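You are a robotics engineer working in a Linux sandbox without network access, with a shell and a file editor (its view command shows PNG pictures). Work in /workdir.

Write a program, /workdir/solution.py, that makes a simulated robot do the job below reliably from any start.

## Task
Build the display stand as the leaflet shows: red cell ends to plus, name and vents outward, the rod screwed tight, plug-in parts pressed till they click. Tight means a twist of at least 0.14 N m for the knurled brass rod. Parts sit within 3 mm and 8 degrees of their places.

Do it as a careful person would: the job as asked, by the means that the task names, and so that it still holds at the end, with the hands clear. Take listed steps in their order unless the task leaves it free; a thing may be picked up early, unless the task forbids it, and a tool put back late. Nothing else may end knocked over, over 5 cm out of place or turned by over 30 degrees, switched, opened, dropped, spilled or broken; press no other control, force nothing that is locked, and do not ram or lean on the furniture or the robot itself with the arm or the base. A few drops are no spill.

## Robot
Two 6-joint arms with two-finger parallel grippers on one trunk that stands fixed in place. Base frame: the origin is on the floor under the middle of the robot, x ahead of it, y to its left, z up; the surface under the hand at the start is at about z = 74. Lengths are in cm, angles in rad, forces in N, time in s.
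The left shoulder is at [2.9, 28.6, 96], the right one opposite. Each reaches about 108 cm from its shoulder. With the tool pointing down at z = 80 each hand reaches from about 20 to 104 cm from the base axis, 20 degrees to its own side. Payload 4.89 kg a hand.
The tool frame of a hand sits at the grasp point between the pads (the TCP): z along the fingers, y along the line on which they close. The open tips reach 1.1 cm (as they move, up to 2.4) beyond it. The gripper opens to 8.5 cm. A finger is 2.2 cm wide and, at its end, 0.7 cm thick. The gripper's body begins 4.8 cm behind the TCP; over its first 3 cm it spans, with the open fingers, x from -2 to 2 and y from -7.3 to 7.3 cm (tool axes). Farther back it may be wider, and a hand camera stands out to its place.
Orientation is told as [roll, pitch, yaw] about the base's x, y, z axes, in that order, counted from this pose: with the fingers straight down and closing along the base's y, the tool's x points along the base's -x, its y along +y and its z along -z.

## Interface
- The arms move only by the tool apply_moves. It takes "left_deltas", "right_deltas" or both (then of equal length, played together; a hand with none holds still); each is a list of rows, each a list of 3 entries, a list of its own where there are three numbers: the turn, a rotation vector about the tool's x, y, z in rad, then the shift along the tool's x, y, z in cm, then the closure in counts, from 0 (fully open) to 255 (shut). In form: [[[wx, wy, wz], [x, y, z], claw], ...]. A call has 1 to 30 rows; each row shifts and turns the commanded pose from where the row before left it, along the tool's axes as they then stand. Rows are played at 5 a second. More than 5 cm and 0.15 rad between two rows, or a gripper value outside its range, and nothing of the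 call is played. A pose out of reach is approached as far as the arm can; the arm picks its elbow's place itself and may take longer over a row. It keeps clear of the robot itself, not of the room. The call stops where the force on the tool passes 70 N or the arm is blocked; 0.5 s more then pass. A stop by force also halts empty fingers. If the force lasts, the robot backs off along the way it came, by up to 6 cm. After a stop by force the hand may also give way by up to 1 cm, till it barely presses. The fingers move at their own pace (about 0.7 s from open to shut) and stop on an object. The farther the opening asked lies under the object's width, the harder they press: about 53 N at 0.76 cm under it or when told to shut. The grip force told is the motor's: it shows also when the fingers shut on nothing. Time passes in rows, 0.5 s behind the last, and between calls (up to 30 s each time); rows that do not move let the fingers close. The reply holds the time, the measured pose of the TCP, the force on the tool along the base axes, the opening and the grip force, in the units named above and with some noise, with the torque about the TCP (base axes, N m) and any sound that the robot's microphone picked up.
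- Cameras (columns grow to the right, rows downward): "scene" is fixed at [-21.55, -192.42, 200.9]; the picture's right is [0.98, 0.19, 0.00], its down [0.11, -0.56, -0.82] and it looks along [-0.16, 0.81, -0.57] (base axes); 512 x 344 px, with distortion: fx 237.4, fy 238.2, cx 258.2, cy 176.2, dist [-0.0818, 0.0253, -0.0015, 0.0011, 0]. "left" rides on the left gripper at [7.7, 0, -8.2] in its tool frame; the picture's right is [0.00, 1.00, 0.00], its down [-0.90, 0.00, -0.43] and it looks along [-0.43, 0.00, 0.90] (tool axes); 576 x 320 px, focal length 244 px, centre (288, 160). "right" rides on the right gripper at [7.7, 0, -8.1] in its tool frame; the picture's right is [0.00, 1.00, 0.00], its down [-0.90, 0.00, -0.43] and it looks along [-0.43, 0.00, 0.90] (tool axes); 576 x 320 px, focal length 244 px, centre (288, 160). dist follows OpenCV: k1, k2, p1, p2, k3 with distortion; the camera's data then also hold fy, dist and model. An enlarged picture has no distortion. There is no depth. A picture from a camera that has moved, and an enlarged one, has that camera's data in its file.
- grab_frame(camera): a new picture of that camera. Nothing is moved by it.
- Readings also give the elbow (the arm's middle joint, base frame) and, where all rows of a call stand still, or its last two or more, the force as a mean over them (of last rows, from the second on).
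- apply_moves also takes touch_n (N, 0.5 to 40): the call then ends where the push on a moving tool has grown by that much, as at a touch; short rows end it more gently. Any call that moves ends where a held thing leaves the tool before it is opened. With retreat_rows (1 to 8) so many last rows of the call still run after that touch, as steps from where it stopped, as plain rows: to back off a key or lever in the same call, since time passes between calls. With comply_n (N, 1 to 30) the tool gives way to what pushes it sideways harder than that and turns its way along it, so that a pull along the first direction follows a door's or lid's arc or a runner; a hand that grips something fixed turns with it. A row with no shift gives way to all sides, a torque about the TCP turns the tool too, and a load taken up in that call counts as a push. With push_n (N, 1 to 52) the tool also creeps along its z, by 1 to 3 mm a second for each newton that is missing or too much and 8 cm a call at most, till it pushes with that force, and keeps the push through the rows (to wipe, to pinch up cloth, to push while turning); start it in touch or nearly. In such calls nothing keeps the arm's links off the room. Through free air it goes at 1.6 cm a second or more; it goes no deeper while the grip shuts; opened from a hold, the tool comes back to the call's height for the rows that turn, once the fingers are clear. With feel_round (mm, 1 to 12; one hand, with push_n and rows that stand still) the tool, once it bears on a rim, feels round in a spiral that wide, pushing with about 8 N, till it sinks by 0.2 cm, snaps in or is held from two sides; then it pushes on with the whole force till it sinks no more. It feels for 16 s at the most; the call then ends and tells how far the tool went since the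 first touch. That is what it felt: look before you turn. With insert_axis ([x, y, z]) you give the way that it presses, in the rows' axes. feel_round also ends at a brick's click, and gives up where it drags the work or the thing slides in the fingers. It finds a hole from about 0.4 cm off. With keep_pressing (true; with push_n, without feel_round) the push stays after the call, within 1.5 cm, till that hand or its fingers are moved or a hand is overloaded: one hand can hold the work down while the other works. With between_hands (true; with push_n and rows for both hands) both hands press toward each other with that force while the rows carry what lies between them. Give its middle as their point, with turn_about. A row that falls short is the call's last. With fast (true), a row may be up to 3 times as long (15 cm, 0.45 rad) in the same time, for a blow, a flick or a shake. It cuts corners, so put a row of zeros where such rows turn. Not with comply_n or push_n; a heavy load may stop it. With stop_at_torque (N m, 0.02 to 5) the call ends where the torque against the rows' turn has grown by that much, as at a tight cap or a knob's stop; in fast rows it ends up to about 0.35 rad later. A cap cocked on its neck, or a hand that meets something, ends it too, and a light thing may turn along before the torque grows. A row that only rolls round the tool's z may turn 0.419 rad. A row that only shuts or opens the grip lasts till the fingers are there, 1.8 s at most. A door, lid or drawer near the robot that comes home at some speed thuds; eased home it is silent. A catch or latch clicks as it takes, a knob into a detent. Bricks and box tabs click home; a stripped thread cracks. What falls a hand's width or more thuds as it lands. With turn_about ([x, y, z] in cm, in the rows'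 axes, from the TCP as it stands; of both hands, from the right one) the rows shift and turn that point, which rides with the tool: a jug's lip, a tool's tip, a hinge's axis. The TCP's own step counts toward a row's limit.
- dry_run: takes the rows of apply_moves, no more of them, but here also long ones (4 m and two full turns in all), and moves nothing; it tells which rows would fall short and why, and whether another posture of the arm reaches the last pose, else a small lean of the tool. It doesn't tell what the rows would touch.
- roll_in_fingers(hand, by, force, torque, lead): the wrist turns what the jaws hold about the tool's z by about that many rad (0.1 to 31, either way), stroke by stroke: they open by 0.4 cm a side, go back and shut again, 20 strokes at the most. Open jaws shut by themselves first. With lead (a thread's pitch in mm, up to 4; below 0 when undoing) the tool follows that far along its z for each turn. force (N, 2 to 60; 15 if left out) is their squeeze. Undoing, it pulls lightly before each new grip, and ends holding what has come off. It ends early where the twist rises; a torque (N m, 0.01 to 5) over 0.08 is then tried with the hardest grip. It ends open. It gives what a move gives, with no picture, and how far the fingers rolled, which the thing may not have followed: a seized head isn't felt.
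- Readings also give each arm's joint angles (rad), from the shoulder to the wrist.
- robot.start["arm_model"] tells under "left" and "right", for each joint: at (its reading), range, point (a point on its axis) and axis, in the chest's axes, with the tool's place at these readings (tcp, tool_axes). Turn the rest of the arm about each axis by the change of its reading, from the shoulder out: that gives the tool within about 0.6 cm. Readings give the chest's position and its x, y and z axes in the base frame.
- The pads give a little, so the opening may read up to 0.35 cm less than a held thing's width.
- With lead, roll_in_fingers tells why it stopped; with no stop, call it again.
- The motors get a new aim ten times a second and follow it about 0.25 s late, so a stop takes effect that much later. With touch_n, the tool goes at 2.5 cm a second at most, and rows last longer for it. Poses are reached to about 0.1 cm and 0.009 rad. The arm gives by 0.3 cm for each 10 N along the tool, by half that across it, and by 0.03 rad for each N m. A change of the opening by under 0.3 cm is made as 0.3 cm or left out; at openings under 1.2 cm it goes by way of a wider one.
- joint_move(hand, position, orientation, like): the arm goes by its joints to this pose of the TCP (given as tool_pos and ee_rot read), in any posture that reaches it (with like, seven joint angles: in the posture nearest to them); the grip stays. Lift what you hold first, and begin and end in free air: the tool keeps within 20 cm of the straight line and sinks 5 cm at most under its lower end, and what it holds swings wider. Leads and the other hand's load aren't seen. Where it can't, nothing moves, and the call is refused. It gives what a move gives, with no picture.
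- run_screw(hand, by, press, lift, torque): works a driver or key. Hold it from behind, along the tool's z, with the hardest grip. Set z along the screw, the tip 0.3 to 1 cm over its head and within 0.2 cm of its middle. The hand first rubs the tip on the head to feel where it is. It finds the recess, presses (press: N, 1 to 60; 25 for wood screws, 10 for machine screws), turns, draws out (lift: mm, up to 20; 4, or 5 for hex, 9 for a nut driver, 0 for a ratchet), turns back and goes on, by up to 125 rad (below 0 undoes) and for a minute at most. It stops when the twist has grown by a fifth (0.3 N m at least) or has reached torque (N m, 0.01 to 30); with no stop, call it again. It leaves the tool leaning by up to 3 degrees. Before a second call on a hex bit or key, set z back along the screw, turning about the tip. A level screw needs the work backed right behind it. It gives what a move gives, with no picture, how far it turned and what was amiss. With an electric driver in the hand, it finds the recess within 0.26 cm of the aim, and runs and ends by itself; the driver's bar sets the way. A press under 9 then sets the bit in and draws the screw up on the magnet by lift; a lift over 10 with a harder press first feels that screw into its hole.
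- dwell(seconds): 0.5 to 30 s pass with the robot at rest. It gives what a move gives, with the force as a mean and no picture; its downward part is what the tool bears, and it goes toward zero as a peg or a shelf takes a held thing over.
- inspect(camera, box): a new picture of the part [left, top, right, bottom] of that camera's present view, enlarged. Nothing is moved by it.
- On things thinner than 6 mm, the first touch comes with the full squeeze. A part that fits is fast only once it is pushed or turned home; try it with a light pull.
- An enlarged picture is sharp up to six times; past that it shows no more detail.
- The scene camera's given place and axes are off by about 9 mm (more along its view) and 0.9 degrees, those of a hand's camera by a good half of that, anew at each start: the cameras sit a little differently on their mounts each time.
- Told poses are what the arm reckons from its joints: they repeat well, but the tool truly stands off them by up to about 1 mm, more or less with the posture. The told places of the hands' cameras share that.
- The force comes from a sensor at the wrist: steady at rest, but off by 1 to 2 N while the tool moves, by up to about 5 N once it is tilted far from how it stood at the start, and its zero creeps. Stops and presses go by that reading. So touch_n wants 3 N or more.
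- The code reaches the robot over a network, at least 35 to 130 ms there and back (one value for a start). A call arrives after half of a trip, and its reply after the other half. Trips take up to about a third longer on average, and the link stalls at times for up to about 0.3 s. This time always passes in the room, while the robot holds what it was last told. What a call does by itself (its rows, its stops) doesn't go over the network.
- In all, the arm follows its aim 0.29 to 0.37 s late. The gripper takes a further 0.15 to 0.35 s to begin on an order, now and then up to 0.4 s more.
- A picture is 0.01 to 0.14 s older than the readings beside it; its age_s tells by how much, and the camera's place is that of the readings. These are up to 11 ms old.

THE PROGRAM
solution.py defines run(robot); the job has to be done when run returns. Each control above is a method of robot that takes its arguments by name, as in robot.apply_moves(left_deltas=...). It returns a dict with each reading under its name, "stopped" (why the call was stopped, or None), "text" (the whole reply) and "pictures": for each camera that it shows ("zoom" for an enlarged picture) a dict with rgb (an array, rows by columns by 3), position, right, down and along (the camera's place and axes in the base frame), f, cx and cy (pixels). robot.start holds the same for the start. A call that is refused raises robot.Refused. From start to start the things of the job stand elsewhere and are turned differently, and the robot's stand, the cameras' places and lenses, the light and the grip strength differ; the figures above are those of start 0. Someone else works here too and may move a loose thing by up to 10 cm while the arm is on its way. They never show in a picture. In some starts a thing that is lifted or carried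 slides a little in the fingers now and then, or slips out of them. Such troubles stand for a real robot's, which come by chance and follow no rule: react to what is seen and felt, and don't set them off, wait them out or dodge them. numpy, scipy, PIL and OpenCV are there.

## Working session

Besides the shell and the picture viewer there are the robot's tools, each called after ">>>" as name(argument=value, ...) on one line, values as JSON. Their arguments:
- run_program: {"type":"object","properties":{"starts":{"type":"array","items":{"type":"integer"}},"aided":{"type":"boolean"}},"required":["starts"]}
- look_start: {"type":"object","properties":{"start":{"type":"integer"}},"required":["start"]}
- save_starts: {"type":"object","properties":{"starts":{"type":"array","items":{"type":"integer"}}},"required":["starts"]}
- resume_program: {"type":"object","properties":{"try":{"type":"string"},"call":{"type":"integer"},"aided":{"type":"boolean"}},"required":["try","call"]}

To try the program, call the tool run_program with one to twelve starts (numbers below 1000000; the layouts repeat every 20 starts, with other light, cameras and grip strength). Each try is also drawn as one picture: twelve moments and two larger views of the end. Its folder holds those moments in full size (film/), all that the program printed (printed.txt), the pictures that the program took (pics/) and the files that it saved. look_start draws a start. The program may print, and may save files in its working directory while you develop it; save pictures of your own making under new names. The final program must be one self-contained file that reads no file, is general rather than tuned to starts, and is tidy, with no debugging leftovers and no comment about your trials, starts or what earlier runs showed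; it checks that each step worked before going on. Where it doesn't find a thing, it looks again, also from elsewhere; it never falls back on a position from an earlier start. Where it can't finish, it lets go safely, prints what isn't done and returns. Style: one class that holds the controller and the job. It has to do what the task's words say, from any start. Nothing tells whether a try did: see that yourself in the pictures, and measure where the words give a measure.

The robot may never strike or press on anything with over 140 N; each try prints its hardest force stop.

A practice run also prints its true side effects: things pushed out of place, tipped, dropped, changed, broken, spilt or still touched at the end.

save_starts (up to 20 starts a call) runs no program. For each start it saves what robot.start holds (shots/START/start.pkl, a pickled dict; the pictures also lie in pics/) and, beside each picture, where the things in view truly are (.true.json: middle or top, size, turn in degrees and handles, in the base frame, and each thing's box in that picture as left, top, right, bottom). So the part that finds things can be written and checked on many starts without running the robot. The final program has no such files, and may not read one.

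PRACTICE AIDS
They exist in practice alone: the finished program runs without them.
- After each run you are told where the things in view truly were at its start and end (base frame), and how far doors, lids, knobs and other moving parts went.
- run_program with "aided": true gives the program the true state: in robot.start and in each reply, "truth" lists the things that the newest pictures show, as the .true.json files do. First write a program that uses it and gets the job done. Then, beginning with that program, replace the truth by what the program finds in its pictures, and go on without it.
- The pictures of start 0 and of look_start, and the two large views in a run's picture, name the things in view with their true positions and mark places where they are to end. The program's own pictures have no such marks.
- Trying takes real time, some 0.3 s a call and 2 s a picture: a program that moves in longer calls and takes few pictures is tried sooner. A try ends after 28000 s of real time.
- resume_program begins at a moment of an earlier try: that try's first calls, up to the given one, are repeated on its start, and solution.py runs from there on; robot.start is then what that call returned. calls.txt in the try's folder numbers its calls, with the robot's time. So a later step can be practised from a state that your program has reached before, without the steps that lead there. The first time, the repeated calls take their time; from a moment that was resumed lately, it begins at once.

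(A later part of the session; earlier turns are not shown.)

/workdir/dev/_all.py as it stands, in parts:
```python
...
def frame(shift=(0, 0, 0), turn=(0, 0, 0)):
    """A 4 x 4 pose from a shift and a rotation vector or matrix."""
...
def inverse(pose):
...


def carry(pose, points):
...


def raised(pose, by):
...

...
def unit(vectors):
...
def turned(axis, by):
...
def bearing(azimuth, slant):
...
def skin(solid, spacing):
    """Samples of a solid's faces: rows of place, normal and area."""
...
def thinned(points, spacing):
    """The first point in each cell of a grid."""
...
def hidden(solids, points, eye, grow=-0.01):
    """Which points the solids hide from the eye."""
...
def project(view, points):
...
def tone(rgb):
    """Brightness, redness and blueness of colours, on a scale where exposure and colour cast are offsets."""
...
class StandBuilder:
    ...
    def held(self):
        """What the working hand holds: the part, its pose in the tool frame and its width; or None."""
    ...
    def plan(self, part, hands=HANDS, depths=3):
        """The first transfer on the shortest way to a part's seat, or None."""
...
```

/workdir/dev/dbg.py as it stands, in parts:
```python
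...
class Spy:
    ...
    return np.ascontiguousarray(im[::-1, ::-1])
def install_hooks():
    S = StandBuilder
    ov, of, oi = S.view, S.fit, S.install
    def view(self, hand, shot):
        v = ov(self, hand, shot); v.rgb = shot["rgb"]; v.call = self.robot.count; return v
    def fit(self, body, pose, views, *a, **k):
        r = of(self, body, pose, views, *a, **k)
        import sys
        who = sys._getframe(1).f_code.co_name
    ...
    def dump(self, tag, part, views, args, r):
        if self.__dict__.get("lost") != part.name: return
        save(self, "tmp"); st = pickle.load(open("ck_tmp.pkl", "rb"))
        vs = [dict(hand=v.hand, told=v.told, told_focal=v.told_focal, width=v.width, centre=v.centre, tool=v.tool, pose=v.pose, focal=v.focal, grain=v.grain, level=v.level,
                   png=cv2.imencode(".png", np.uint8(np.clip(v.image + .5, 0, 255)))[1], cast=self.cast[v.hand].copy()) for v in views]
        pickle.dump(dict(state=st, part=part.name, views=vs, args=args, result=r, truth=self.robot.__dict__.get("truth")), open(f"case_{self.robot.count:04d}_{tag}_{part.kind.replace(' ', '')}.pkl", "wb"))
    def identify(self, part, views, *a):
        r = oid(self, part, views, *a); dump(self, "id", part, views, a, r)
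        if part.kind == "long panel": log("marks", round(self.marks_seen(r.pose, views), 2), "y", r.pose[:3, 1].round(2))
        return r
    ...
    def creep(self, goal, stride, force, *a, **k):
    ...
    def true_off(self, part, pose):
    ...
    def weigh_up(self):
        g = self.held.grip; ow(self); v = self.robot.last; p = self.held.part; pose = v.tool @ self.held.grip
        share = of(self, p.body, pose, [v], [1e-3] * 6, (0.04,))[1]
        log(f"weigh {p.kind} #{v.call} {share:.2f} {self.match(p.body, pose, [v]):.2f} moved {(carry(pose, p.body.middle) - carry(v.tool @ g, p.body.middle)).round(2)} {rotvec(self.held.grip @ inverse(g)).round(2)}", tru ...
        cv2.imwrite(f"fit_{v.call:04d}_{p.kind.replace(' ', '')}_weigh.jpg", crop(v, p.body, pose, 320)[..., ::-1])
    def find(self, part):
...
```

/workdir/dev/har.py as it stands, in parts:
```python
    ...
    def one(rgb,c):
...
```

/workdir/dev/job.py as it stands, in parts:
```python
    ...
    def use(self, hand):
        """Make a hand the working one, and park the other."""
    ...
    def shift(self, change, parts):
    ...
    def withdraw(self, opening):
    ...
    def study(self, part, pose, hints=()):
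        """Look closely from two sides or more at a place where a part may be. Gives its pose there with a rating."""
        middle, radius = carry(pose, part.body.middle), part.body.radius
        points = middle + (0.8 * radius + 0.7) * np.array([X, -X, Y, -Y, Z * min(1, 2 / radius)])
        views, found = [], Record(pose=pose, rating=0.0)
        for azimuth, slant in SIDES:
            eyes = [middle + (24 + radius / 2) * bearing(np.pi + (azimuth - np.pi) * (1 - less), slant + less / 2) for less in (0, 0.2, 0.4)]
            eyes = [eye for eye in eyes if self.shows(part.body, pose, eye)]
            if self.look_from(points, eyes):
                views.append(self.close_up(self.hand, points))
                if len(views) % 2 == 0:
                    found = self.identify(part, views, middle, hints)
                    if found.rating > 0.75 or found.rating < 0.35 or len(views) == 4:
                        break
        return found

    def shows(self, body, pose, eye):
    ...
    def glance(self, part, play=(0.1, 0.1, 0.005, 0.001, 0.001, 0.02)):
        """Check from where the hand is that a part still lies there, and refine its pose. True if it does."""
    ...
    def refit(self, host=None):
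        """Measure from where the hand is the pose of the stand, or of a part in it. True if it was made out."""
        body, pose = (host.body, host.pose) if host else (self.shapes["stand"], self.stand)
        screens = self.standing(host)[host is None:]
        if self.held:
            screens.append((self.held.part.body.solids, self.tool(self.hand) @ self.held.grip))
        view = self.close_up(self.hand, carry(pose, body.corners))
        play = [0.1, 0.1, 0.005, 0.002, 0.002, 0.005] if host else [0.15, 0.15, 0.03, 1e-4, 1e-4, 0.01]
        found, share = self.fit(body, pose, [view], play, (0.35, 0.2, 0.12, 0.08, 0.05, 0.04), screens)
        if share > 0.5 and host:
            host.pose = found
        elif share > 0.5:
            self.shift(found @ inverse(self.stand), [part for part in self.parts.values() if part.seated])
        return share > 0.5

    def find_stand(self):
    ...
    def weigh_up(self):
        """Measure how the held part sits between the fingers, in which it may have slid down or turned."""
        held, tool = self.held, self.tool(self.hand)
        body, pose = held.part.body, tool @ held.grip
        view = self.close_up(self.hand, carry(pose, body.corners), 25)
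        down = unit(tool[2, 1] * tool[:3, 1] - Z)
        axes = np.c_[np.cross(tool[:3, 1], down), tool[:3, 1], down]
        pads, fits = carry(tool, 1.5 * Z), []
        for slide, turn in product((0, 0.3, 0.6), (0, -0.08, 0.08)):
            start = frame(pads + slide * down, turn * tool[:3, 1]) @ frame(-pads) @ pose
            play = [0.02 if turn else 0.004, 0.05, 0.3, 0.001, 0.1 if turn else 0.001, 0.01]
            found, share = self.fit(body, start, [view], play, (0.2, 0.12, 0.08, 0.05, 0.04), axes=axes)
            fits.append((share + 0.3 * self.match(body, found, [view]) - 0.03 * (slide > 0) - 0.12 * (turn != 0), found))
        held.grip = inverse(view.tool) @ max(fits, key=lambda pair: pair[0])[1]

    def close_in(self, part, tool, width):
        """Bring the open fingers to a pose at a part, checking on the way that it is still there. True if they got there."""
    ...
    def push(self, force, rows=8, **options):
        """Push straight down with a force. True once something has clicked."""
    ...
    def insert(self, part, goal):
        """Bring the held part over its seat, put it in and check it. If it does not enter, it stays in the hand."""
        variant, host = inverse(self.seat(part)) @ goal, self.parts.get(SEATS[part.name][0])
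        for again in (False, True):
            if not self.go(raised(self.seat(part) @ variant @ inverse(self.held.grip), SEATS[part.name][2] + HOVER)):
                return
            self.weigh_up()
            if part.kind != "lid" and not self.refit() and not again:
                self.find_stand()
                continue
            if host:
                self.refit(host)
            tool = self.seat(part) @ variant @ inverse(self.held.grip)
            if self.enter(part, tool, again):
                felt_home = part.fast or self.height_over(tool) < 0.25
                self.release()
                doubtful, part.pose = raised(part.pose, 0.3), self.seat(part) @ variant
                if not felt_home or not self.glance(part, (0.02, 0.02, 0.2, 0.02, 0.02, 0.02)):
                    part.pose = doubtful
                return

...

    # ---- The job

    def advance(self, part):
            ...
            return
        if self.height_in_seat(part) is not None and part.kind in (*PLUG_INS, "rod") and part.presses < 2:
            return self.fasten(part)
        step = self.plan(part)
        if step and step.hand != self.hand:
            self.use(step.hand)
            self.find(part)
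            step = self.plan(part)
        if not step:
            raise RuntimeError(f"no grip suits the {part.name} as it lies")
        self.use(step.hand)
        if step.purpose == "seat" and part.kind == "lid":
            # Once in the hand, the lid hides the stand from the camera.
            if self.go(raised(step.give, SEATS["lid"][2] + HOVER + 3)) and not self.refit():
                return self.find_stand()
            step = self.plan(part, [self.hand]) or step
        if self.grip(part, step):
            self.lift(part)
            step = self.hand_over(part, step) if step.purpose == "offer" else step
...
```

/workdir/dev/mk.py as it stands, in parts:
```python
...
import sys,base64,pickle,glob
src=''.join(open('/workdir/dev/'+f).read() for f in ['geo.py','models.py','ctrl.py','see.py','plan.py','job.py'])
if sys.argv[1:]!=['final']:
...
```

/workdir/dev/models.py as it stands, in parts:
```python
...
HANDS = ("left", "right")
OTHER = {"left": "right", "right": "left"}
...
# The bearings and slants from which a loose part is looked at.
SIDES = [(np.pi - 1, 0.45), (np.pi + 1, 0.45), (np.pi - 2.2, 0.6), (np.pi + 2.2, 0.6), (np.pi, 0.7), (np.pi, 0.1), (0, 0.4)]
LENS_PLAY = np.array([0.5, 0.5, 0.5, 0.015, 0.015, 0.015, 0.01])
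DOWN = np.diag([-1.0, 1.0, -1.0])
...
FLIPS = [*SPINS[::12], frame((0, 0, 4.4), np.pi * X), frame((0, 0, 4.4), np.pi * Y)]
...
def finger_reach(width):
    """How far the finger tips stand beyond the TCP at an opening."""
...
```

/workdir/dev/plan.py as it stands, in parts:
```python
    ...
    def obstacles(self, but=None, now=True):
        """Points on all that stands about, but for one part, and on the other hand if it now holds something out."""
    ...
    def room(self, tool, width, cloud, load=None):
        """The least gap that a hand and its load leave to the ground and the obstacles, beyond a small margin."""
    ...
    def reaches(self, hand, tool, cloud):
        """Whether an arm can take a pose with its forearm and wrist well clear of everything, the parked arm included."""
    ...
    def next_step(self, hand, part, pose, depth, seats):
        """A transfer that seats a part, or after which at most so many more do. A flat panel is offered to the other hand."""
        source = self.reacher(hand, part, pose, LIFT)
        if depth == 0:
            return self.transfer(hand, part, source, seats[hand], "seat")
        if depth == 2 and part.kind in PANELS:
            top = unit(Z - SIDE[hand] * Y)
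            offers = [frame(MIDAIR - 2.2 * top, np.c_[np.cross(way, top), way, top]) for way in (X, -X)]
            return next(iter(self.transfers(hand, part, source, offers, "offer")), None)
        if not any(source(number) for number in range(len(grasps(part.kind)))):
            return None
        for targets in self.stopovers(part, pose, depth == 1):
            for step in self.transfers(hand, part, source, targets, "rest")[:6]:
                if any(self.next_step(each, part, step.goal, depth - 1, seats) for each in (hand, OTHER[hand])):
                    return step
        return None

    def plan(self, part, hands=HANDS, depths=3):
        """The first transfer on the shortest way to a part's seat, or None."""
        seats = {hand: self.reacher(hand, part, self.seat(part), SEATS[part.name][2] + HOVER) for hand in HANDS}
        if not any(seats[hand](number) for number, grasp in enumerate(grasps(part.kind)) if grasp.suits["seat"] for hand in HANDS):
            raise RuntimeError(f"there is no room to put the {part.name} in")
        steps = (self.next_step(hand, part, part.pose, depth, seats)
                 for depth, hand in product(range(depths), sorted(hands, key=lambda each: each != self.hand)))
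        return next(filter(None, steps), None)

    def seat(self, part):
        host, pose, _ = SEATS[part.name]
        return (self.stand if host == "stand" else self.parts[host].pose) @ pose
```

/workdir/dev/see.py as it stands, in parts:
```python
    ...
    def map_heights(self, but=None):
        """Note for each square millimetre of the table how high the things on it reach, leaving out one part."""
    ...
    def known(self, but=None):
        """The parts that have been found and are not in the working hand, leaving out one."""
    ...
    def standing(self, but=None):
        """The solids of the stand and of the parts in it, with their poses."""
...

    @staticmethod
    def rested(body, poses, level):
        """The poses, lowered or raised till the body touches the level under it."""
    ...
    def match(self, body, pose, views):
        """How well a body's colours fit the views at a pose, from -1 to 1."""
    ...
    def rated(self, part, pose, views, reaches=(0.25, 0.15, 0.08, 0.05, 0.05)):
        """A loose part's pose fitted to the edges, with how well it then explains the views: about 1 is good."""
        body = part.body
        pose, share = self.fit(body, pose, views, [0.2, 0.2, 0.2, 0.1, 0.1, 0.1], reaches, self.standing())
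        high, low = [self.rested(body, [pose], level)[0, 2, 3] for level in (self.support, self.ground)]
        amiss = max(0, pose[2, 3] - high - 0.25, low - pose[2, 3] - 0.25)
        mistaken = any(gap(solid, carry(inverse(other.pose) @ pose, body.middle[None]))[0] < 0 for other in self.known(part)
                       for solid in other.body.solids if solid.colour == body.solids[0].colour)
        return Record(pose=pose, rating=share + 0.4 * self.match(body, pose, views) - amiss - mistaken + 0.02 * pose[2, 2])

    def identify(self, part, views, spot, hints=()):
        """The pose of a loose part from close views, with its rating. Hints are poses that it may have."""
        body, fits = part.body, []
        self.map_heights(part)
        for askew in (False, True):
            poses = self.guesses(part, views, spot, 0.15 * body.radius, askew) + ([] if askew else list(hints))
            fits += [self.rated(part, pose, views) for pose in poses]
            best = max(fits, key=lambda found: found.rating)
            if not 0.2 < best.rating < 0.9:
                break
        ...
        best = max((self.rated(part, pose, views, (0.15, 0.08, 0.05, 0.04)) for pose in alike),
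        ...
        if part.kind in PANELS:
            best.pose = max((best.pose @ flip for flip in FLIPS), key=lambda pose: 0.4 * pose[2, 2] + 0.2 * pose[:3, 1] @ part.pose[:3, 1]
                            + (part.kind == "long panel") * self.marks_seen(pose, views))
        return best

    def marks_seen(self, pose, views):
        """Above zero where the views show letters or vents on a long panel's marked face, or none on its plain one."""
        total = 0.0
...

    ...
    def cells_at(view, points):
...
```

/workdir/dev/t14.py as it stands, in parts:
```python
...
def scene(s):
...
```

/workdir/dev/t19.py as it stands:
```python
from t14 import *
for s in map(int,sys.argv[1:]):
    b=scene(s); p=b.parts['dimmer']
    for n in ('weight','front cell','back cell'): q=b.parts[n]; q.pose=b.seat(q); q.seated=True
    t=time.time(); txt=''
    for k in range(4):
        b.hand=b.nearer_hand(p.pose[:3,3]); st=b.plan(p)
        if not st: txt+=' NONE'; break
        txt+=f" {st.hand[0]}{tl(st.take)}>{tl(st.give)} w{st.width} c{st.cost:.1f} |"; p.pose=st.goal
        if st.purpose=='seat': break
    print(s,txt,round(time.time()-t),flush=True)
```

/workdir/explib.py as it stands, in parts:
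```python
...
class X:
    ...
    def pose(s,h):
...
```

```bash
cd /workdir/dev && python3 - <<'E'
import re
def sub(f,a,b,n=1):
    s=open(f).read(); assert s.count(a)>=1,(f,a); open(f,'w').write(s.replace(a,b) if n==0 else s.replace(a,b,n))
sub('job.py','''        for slide, turn in product((0, 0.3, 0.6), (0, -0.08, 0.08)):
            start = frame(pads + slide * down, turn * tool[:3, 1]) @ frame(-pads) @ pose
            play = [0.02 if turn else 0.004, 0.05, 0.3, 0.001, 0.1 if turn else 0.001, 0.01]
            found, share = self.fit(body, start, [view], play, (0.2, 0.12, 0.08, 0.05, 0.04), axes=axes)
            fits.append((share + 0.3 * self.match(body, found, [view]) - 0.03 * (slide > 0) - 0.12 * (turn != 0), found))
''','''        for slide, turn in [(0, 0), *product((0.1, 0.35, 0.6), (0, -0.08, 0.08))]:
            start = frame(pads + slide * down, turn * tool[:3, 1]) @ frame(-pads) @ pose
            play = [0.02 if turn else 0.004, 0.05, 0.3 if slide else 0.002, 0.001, 0.1 if turn else 0.001, 0.01]
            found, share = self.fit(body, start, [view], play, (0.2, 0.12, 0.08, 0.05, 0.04), axes=axes)
            fits.append((share + 0.3 * self.match(body, found, [view]) - 0.04 * (slide > 0) - 0.2 * (turn != 0), found))
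''')
sub('models.py','''SIDES = [(np.pi - 1, 0.45), (np.pi + 1, 0.45), (np.pi - 2.2, 0.6), (np.pi + 2.2, 0.6), (np.pi, 0.7), (np.pi, 0.1), (0, 0.4)]''',
'''SIDES = [(np.pi - 1.1, 0.45), (np.pi, 0.8), (np.pi + 1.1, 0.45), (np.pi + 2.2, 0.6), (np.pi - 2.2, 0.6), (np.pi, 0.1), (0, 0.4)]''')
sub('job.py','''        """Look closely from two sides or more at a place where a part may be. Gives its pose there with a rating."""''',
'''        """Look closely from several sides at a place where a part may be. Gives its pose there with a rating."""''')
sub('job.py','''        views, found = [], Record(pose=pose, rating=0.0)
        for azimuth, slant in SIDES:''','''        views = []
        for azimuth, slant in SIDES:''')
sub('job.py','''                if len(views) % 2 == 0:
                    found = self.identify(part, views, middle, hints)
                    if found.rating > 0.75 or found.rating < 0.35 or len(views) == 4:
                        break
        return found
''','''                if len(views) == 3:
                    found = self.identify(part, views, middle, hints)
                    if not 0.35 < found.rating < 0.8:
                        return found
        return self.identify(part, views, middle, hints) if len(views) > 1 else Record(pose=pose, rating=0.0)
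''')
sub('see.py','''        return Record(pose=pose, rating=share + 0.4 * self.match(body, pose, views) - amiss - mistaken + 0.02 * pose[2, 2])''',
'''        plain = 0.01 * pose[2, 2] + 0.04 * (np.abs(pose[2, :3]).max() > 0.998)
        return Record(pose=pose, rating=share + 0.4 * self.match(body, pose, views) + plain - amiss - mistaken)''')
sub('job.py','''                if not felt_home or not self.glance(part, (0.02, 0.02, 0.2, 0.02, 0.02, 0.02)):''','''                if not felt_home or not self.glance(part, (0.02, 0.02, 0.001, 0.001, 0.001, 0.02)):''')
sub('job.py','''        if share > 0.5 and host:
            host.pose = found
        elif share > 0.5:
            self.shift(found @ inverse(self.stand), [part for part in self.parts.values() if part.seated])
        return share > 0.5
''','''        if share < 0.5:
            return not host and self.parts["lid"].seated and self.refit(self.parts["lid"])
        if host and host.kind != "lid":
            host.pose = found
        else:
            self.shift(found @ inverse(pose), [part for part in self.parts.values() if part.seated])
        return True
''')
sub('job.py','''play = [0.1, 0.1, 0.005, 0.002, 0.002, 0.005] if host else''','''play = [0.1, 0.1, 0.005, 0.001, 0.001, 0.005] if host else''')
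sub('plan.py','''        """A transfer that seats a part, or after which at most so many more do. A flat panel is offered to the other hand."""''',
'''        """A transfer that seats a part, or after which at most so many more do; at depth 3, any that takes it to a free
        place. A flat panel is offered to the other hand."""''')
sub('plan.py','''                if any(self.next_step(each''','''                if depth == 3 or any(self.next_step(each''')
sub('plan.py','hands=HANDS, depths=3','hands=HANDS, depths=4')
sub('job.py','''        if not step:
            raise RuntimeError(f"no grip suits the {part.name} as it lies")
''','''        if not step:
            return self.drag(part)
''')
sub('job.py','''    # ---- The job
''','''    def drag(self, part):
        """Pull a part that no grip suits towards open ground, with the shut fingers pressed on top of it."""
        for hand in (self.hand, OTHER[self.hand]):
            stroke = self.stroke(hand, part)
            if stroke:
                self.use(hand)
                if self.close_in(part, stroke.tool, 0):
                    self.push(7)
                    moved = np.linalg.norm(stroke.shift) - self.creep(frame(stroke.shift) @ self.aim[hand], 0.3, 12)
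                    part.pose = frame(moved * unit(stroke.shift)) @ part.pose
                    self.withdraw(0)
                return
        raise RuntimeError(f"the fingers do not get at the {part.name} as it lies")

    # ---- The job
''')
sub('plan.py','''    def seat(self, part):''','''    def stroke(self, hand, part):
        """A pose for the shut fingers on top of a part, and a shift that slides it towards more room; or None."""
        cloud, own = self.obstacles(part), carry(part.pose, part.body.cloud)
        middle, bars = own.mean(0), cKDTree(cloud[cloud[:, 2] > own[:, 2].min() + 0.1])
        ways = [bearing(azimuth, np.pi / 2) for azimuth in np.arange(16) * np.pi / 8]
        ways.sort(key=lambda way: way @ unit(middle - carry(self.stand, -12 * X)) - self.chance.random()
                  - sum(min(2, bars.query(own + by * way)[0].min()) for by in (1, 2, 4, 6)))
        tops = thinned(carry(part.pose, part.body.skin[part.body.outward @ part.pose[2, :3] > 0.45]), 0.5)
        tops = tops[np.argsort(np.linalg.norm((tops - middle)[:, :2], axis=1))][:40]
        for length, way, top, yaw in product((6, 3), ways[:4], tops, (0, np.pi / 2, -np.pi / 2)):
            tool = frame(top + finger_reach(0) * Z, turned(Z, yaw) @ DOWN)
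            path = [frame(by * way) @ tool for by in range(length + 1)]
            if all(self.room(each, 0, cloud) > 0 for each in path) and all(self.reaches(hand, each, cloud) for each in (tool, path[-1])):
                for rise in (0.4, 0.8, 1.2):
                    if self.room(raised(tool, rise), 0, own) > 0.1:
                        return Record(tool=raised(tool, rise), shift=length * way)
        return None

    def seat(self, part):''')
sub('see.py','''            best.pose = max((best.pose @ flip for flip in FLIPS), key=lambda pose: 0.4 * pose[2, 2] + 0.2 * pose[:3, 1] @ part.pose[:3, 1]
''','''            unmoved = np.abs(carry(best.pose, body.middle) - carry(part.pose, body.middle)).max() < 1
            best.pose = max((best.pose @ flip for flip in FLIPS), key=lambda pose: 0.4 * pose[2, 2]
                            + (0.2 + unmoved) * pose[:3, 1] @ part.pose[:3, 1]
''')
sub('dbg.py','''        if self.__dict__.get("lost") != part.name: return''','''        if self.__dict__.get("lost") != part.name and not (tag == "id" and part.kind == "long panel"): return''')
E
grep -n "marks" /workdir/runs/018_start*/log.txt | cut -c1-120; grep -n -B3 "marks" /workdir/runs/018_start2/log.txt | cut -c1-150 | head -20
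```

```text
/workdir/runs/018_start13/log.txt:167:    marks -0.03 y [. 1. -.]
/workdir/runs/018_start13/log.txt:185:    marks 1.37 y [. -1. -.]
/workdir/runs/018_start13/log.txt:202:    marks 0.88 y [. -1. -.]
/workdir/runs/018_start2/log.txt:134:    marks -0.02 y [-. 1. .]
/workdir/runs/018_start2/log.txt:151:    marks 0.6 y [.01 1. -.03]
/workdir/runs/018_start2/log.txt:169:    marks 0.48 y [. -1. -.]
/workdir/runs/018_start2/log.txt:188:    marks 1.59 y [. -1. -.]
/workdir/runs/018_start2/log.txt:205:    marks 0.91 y [-. -1. -.]
/workdir/runs/018_start8/log.txt:165:    marks 1.28 y [-. 1. .]
/workdir/runs/018_start8/log.txt:183:    marks 1.49 y [. -1. -.]
131-install name panel @216
132-  study name panel @216
133-    fit[identify] long panel #220 share 0.93 match 0.53 moved [-.003 . -.041] [. -. -.]
134:    marks -0.02 y [-. 1. .]
--
148-    #236 t452 apply l n9 push8 comp1 p[62.28 -6.44 80.81] f[0.3, -0.7, 7.9] w0.6 
149-  after name panel height 0.563 fast False true[-.11 .04 7.18] tilt0
150-  study name panel @239
151:    marks 0.6 y [.01 1. -.03]
--
166-  after name panel height 0.463 fast False true[.01 -.13 7.09] tilt1
167-  study name panel @262
168-    fit[identify] long panel #266 share 1.00 match 0.47 moved [-.007 .01 -.019] [. -. -.001]
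169:    marks 0.48 y [. -1. -.]
--
185-install vent panel @290
186-  study vent panel @290
187-    fit[identify] long panel #294 share 0.93 match 0.54 moved [-.004 .009 -.017] [. -. -.001]
188:    marks 1.59 y [. -1. -.]
--
```

```bash
cd /workdir/dev && python3 - <<'E'
def sub(f,a,b,n=1):
    s=open(f).read(); assert s.count(a)>=1,(f,a); open(f,'w').write(s.replace(a,b) if n==0 else s.replace(a,b,n))
s=open('see.py').read(); i=s.index('    def marks_seen'); j=s.index('    @staticmethod\n    def blank')
s=s[:i]+'''    def marks_seen(self, part, pose, views):
        """Above zero where the views show letters or vents on a long panel's marked face, or none on its plain one."""
        screens, total = self.standing(part) + [(other.body.solids, other.pose) for other in self.known(part) if not other.seated], 0.0
        for view in views:
            way, contrasts = unit(carry(inverse(pose), view.pose[:3, 3]) - part.body.middle), []
            for height in (1.8, 2.0, 2.2, 2.4, 2.6):
                band = carry(pose, [(0.3 * np.sign(way[0]), y, height) for y in np.linspace(-3, 3, 120)])
                seen = self.cells_at(view, band) >= 0
                for solids, place in screens:
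                    seen &= ~hidden(solids, carry(inverse(place), band), carry(inverse(place), view.pose[:3, 3]), 0.1)
                if abs(way[0]) > 0.3 and seen.mean() > 0.5:
                    column, row = project(view, band[seen]).astype(int).T
                    light = tone(view.image[row, column])[:, 0]
                    contrasts.append(np.median(np.abs(light[8:] - light[:-8])))
            total -= way[0] * np.clip(max(contrasts, default=0.05) / 0.05 - 1, -1, 1)
        return total

'''+s[j:]
s=s.replace('self.marks_seen(pose, views))','self.marks_seen(part, pose, views))'); open('see.py','w').write(s)
sub('dbg.py','self.marks_seen(r.pose, views)','self.marks_seen(part, r.pose, views)')
sub('dbg.py','''        cv2.imwrite(f"fit_{v.call:04d}_{p.kind.replace(' ', '')}_weigh.jpg"''','''        pickle.dump(dict(part=p.name, grip=g, result=self.held.grip, width=self.held.width, tool=self.tool(self.hand), hand=self.hand, true=true_off(self, p, pose), truth=self.robot.__dict__.get("truth"), view=packed(self, v)), open(f"weigh_{v.call:04d}.pkl", "wb"))
        cv2.imwrite(f"fit_{v.call:04d}_{p.kind.replace(' ', '')}_weigh.jpg"''')
sub('dbg.py','''        vs = [dict(hand=v.hand, told=v.told, told_focal=v.told_focal, width=v.width, centre=v.centre, tool=v.tool, pose=v.pose, focal=v.focal, grain=v.grain, level=v.level,
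                   png=cv2.imencode(".png", np.uint8(np.clip(v.image + .5, 0, 255)))[1], cast=self.cast[v.hand].copy()) for v in views]
''','''        vs = [packed(self, v) for v in views]
''')
sub('dbg.py','''def install_hooks():''','''def packed(self, v):
    return dict(hand=v.hand, told=v.told, told_focal=v.told_focal, width=v.width, centre=v.centre, tool=v.tool, pose=v.pose, focal=v.focal, grain=v.grain, level=v.level,
                png=cv2.imencode(".png", np.uint8(np.clip(v.image + .5, 0, 255)))[1], tones=cv2.imencode(".png", (v.tones + 1).astype("<i4").view(np.uint8).reshape(*v.tones.shape, 4))[1])
def install_hooks():''')
E
export OMP_NUM_THREADS=1 OPENBLAS_NUM_THREADS=1; python3 t19.py 7 18; cat > t22.py <<'E'
from t14 import *
b=scene(7); p=b.parts['dimmer']; t=time.time(); s=b.stroke('left',p); print(s and (s.tool[:3,3],s.shift),time.time()-t)
b=scene(13); p=b.parts['left panel']
for n in ('name panel','vent panel'): q=b.parts[n]; q.pose=b.seat(q); q.seated=True
b.map_heights(p); p.pose=b.rested(p.body,[p.pose@frame((0,0,0),1.2*Y)@frame((0,0,0))],b.support)[0]; print(p.pose)
t=time.time(); print(b.plan(p),time.time()-t); s=b.stroke('left',p); print(s and (s.tool[:3,3],s.shift),time.time()-t)
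E
python3 t22.py; df -h /workdir | tail -1; du -sh /workdir/runs
```

```text
7  l3>3 w0.88 c1.2 | l12>12 w0.88 c1.1 | l12>12 w0.88 c1.1 | l12>12 w0.88 c1.1 | 232
18  l12>12 w0.88 c1.3 | r47>65 w1.78 c2.7 | l0>0 w1.92 c0.2 | 10
(array([41.782, 41.559, 81.673]), array([-5.543, -2.296,  0.   ])) 0.03870129585266113
[[ 0.357 -0.001  0.934 76.964]
 [ 0.     1.     0.001 32.986]
 [-0.934 -0.     0.357 75.072]
 [ 0.     0.     0.     1.   ]]
None 0.30657410621643066
(array([78.912, 33.186, 79.357]), array([6., 0., 0.])) 0.3422861099243164
/dev/vda        252G  2.5G   79G   4% /
1.1G	/workdir/runs
```

```bash
cd /workdir/dev && python3 mk.py stop=none
```

```text
(no output)
```

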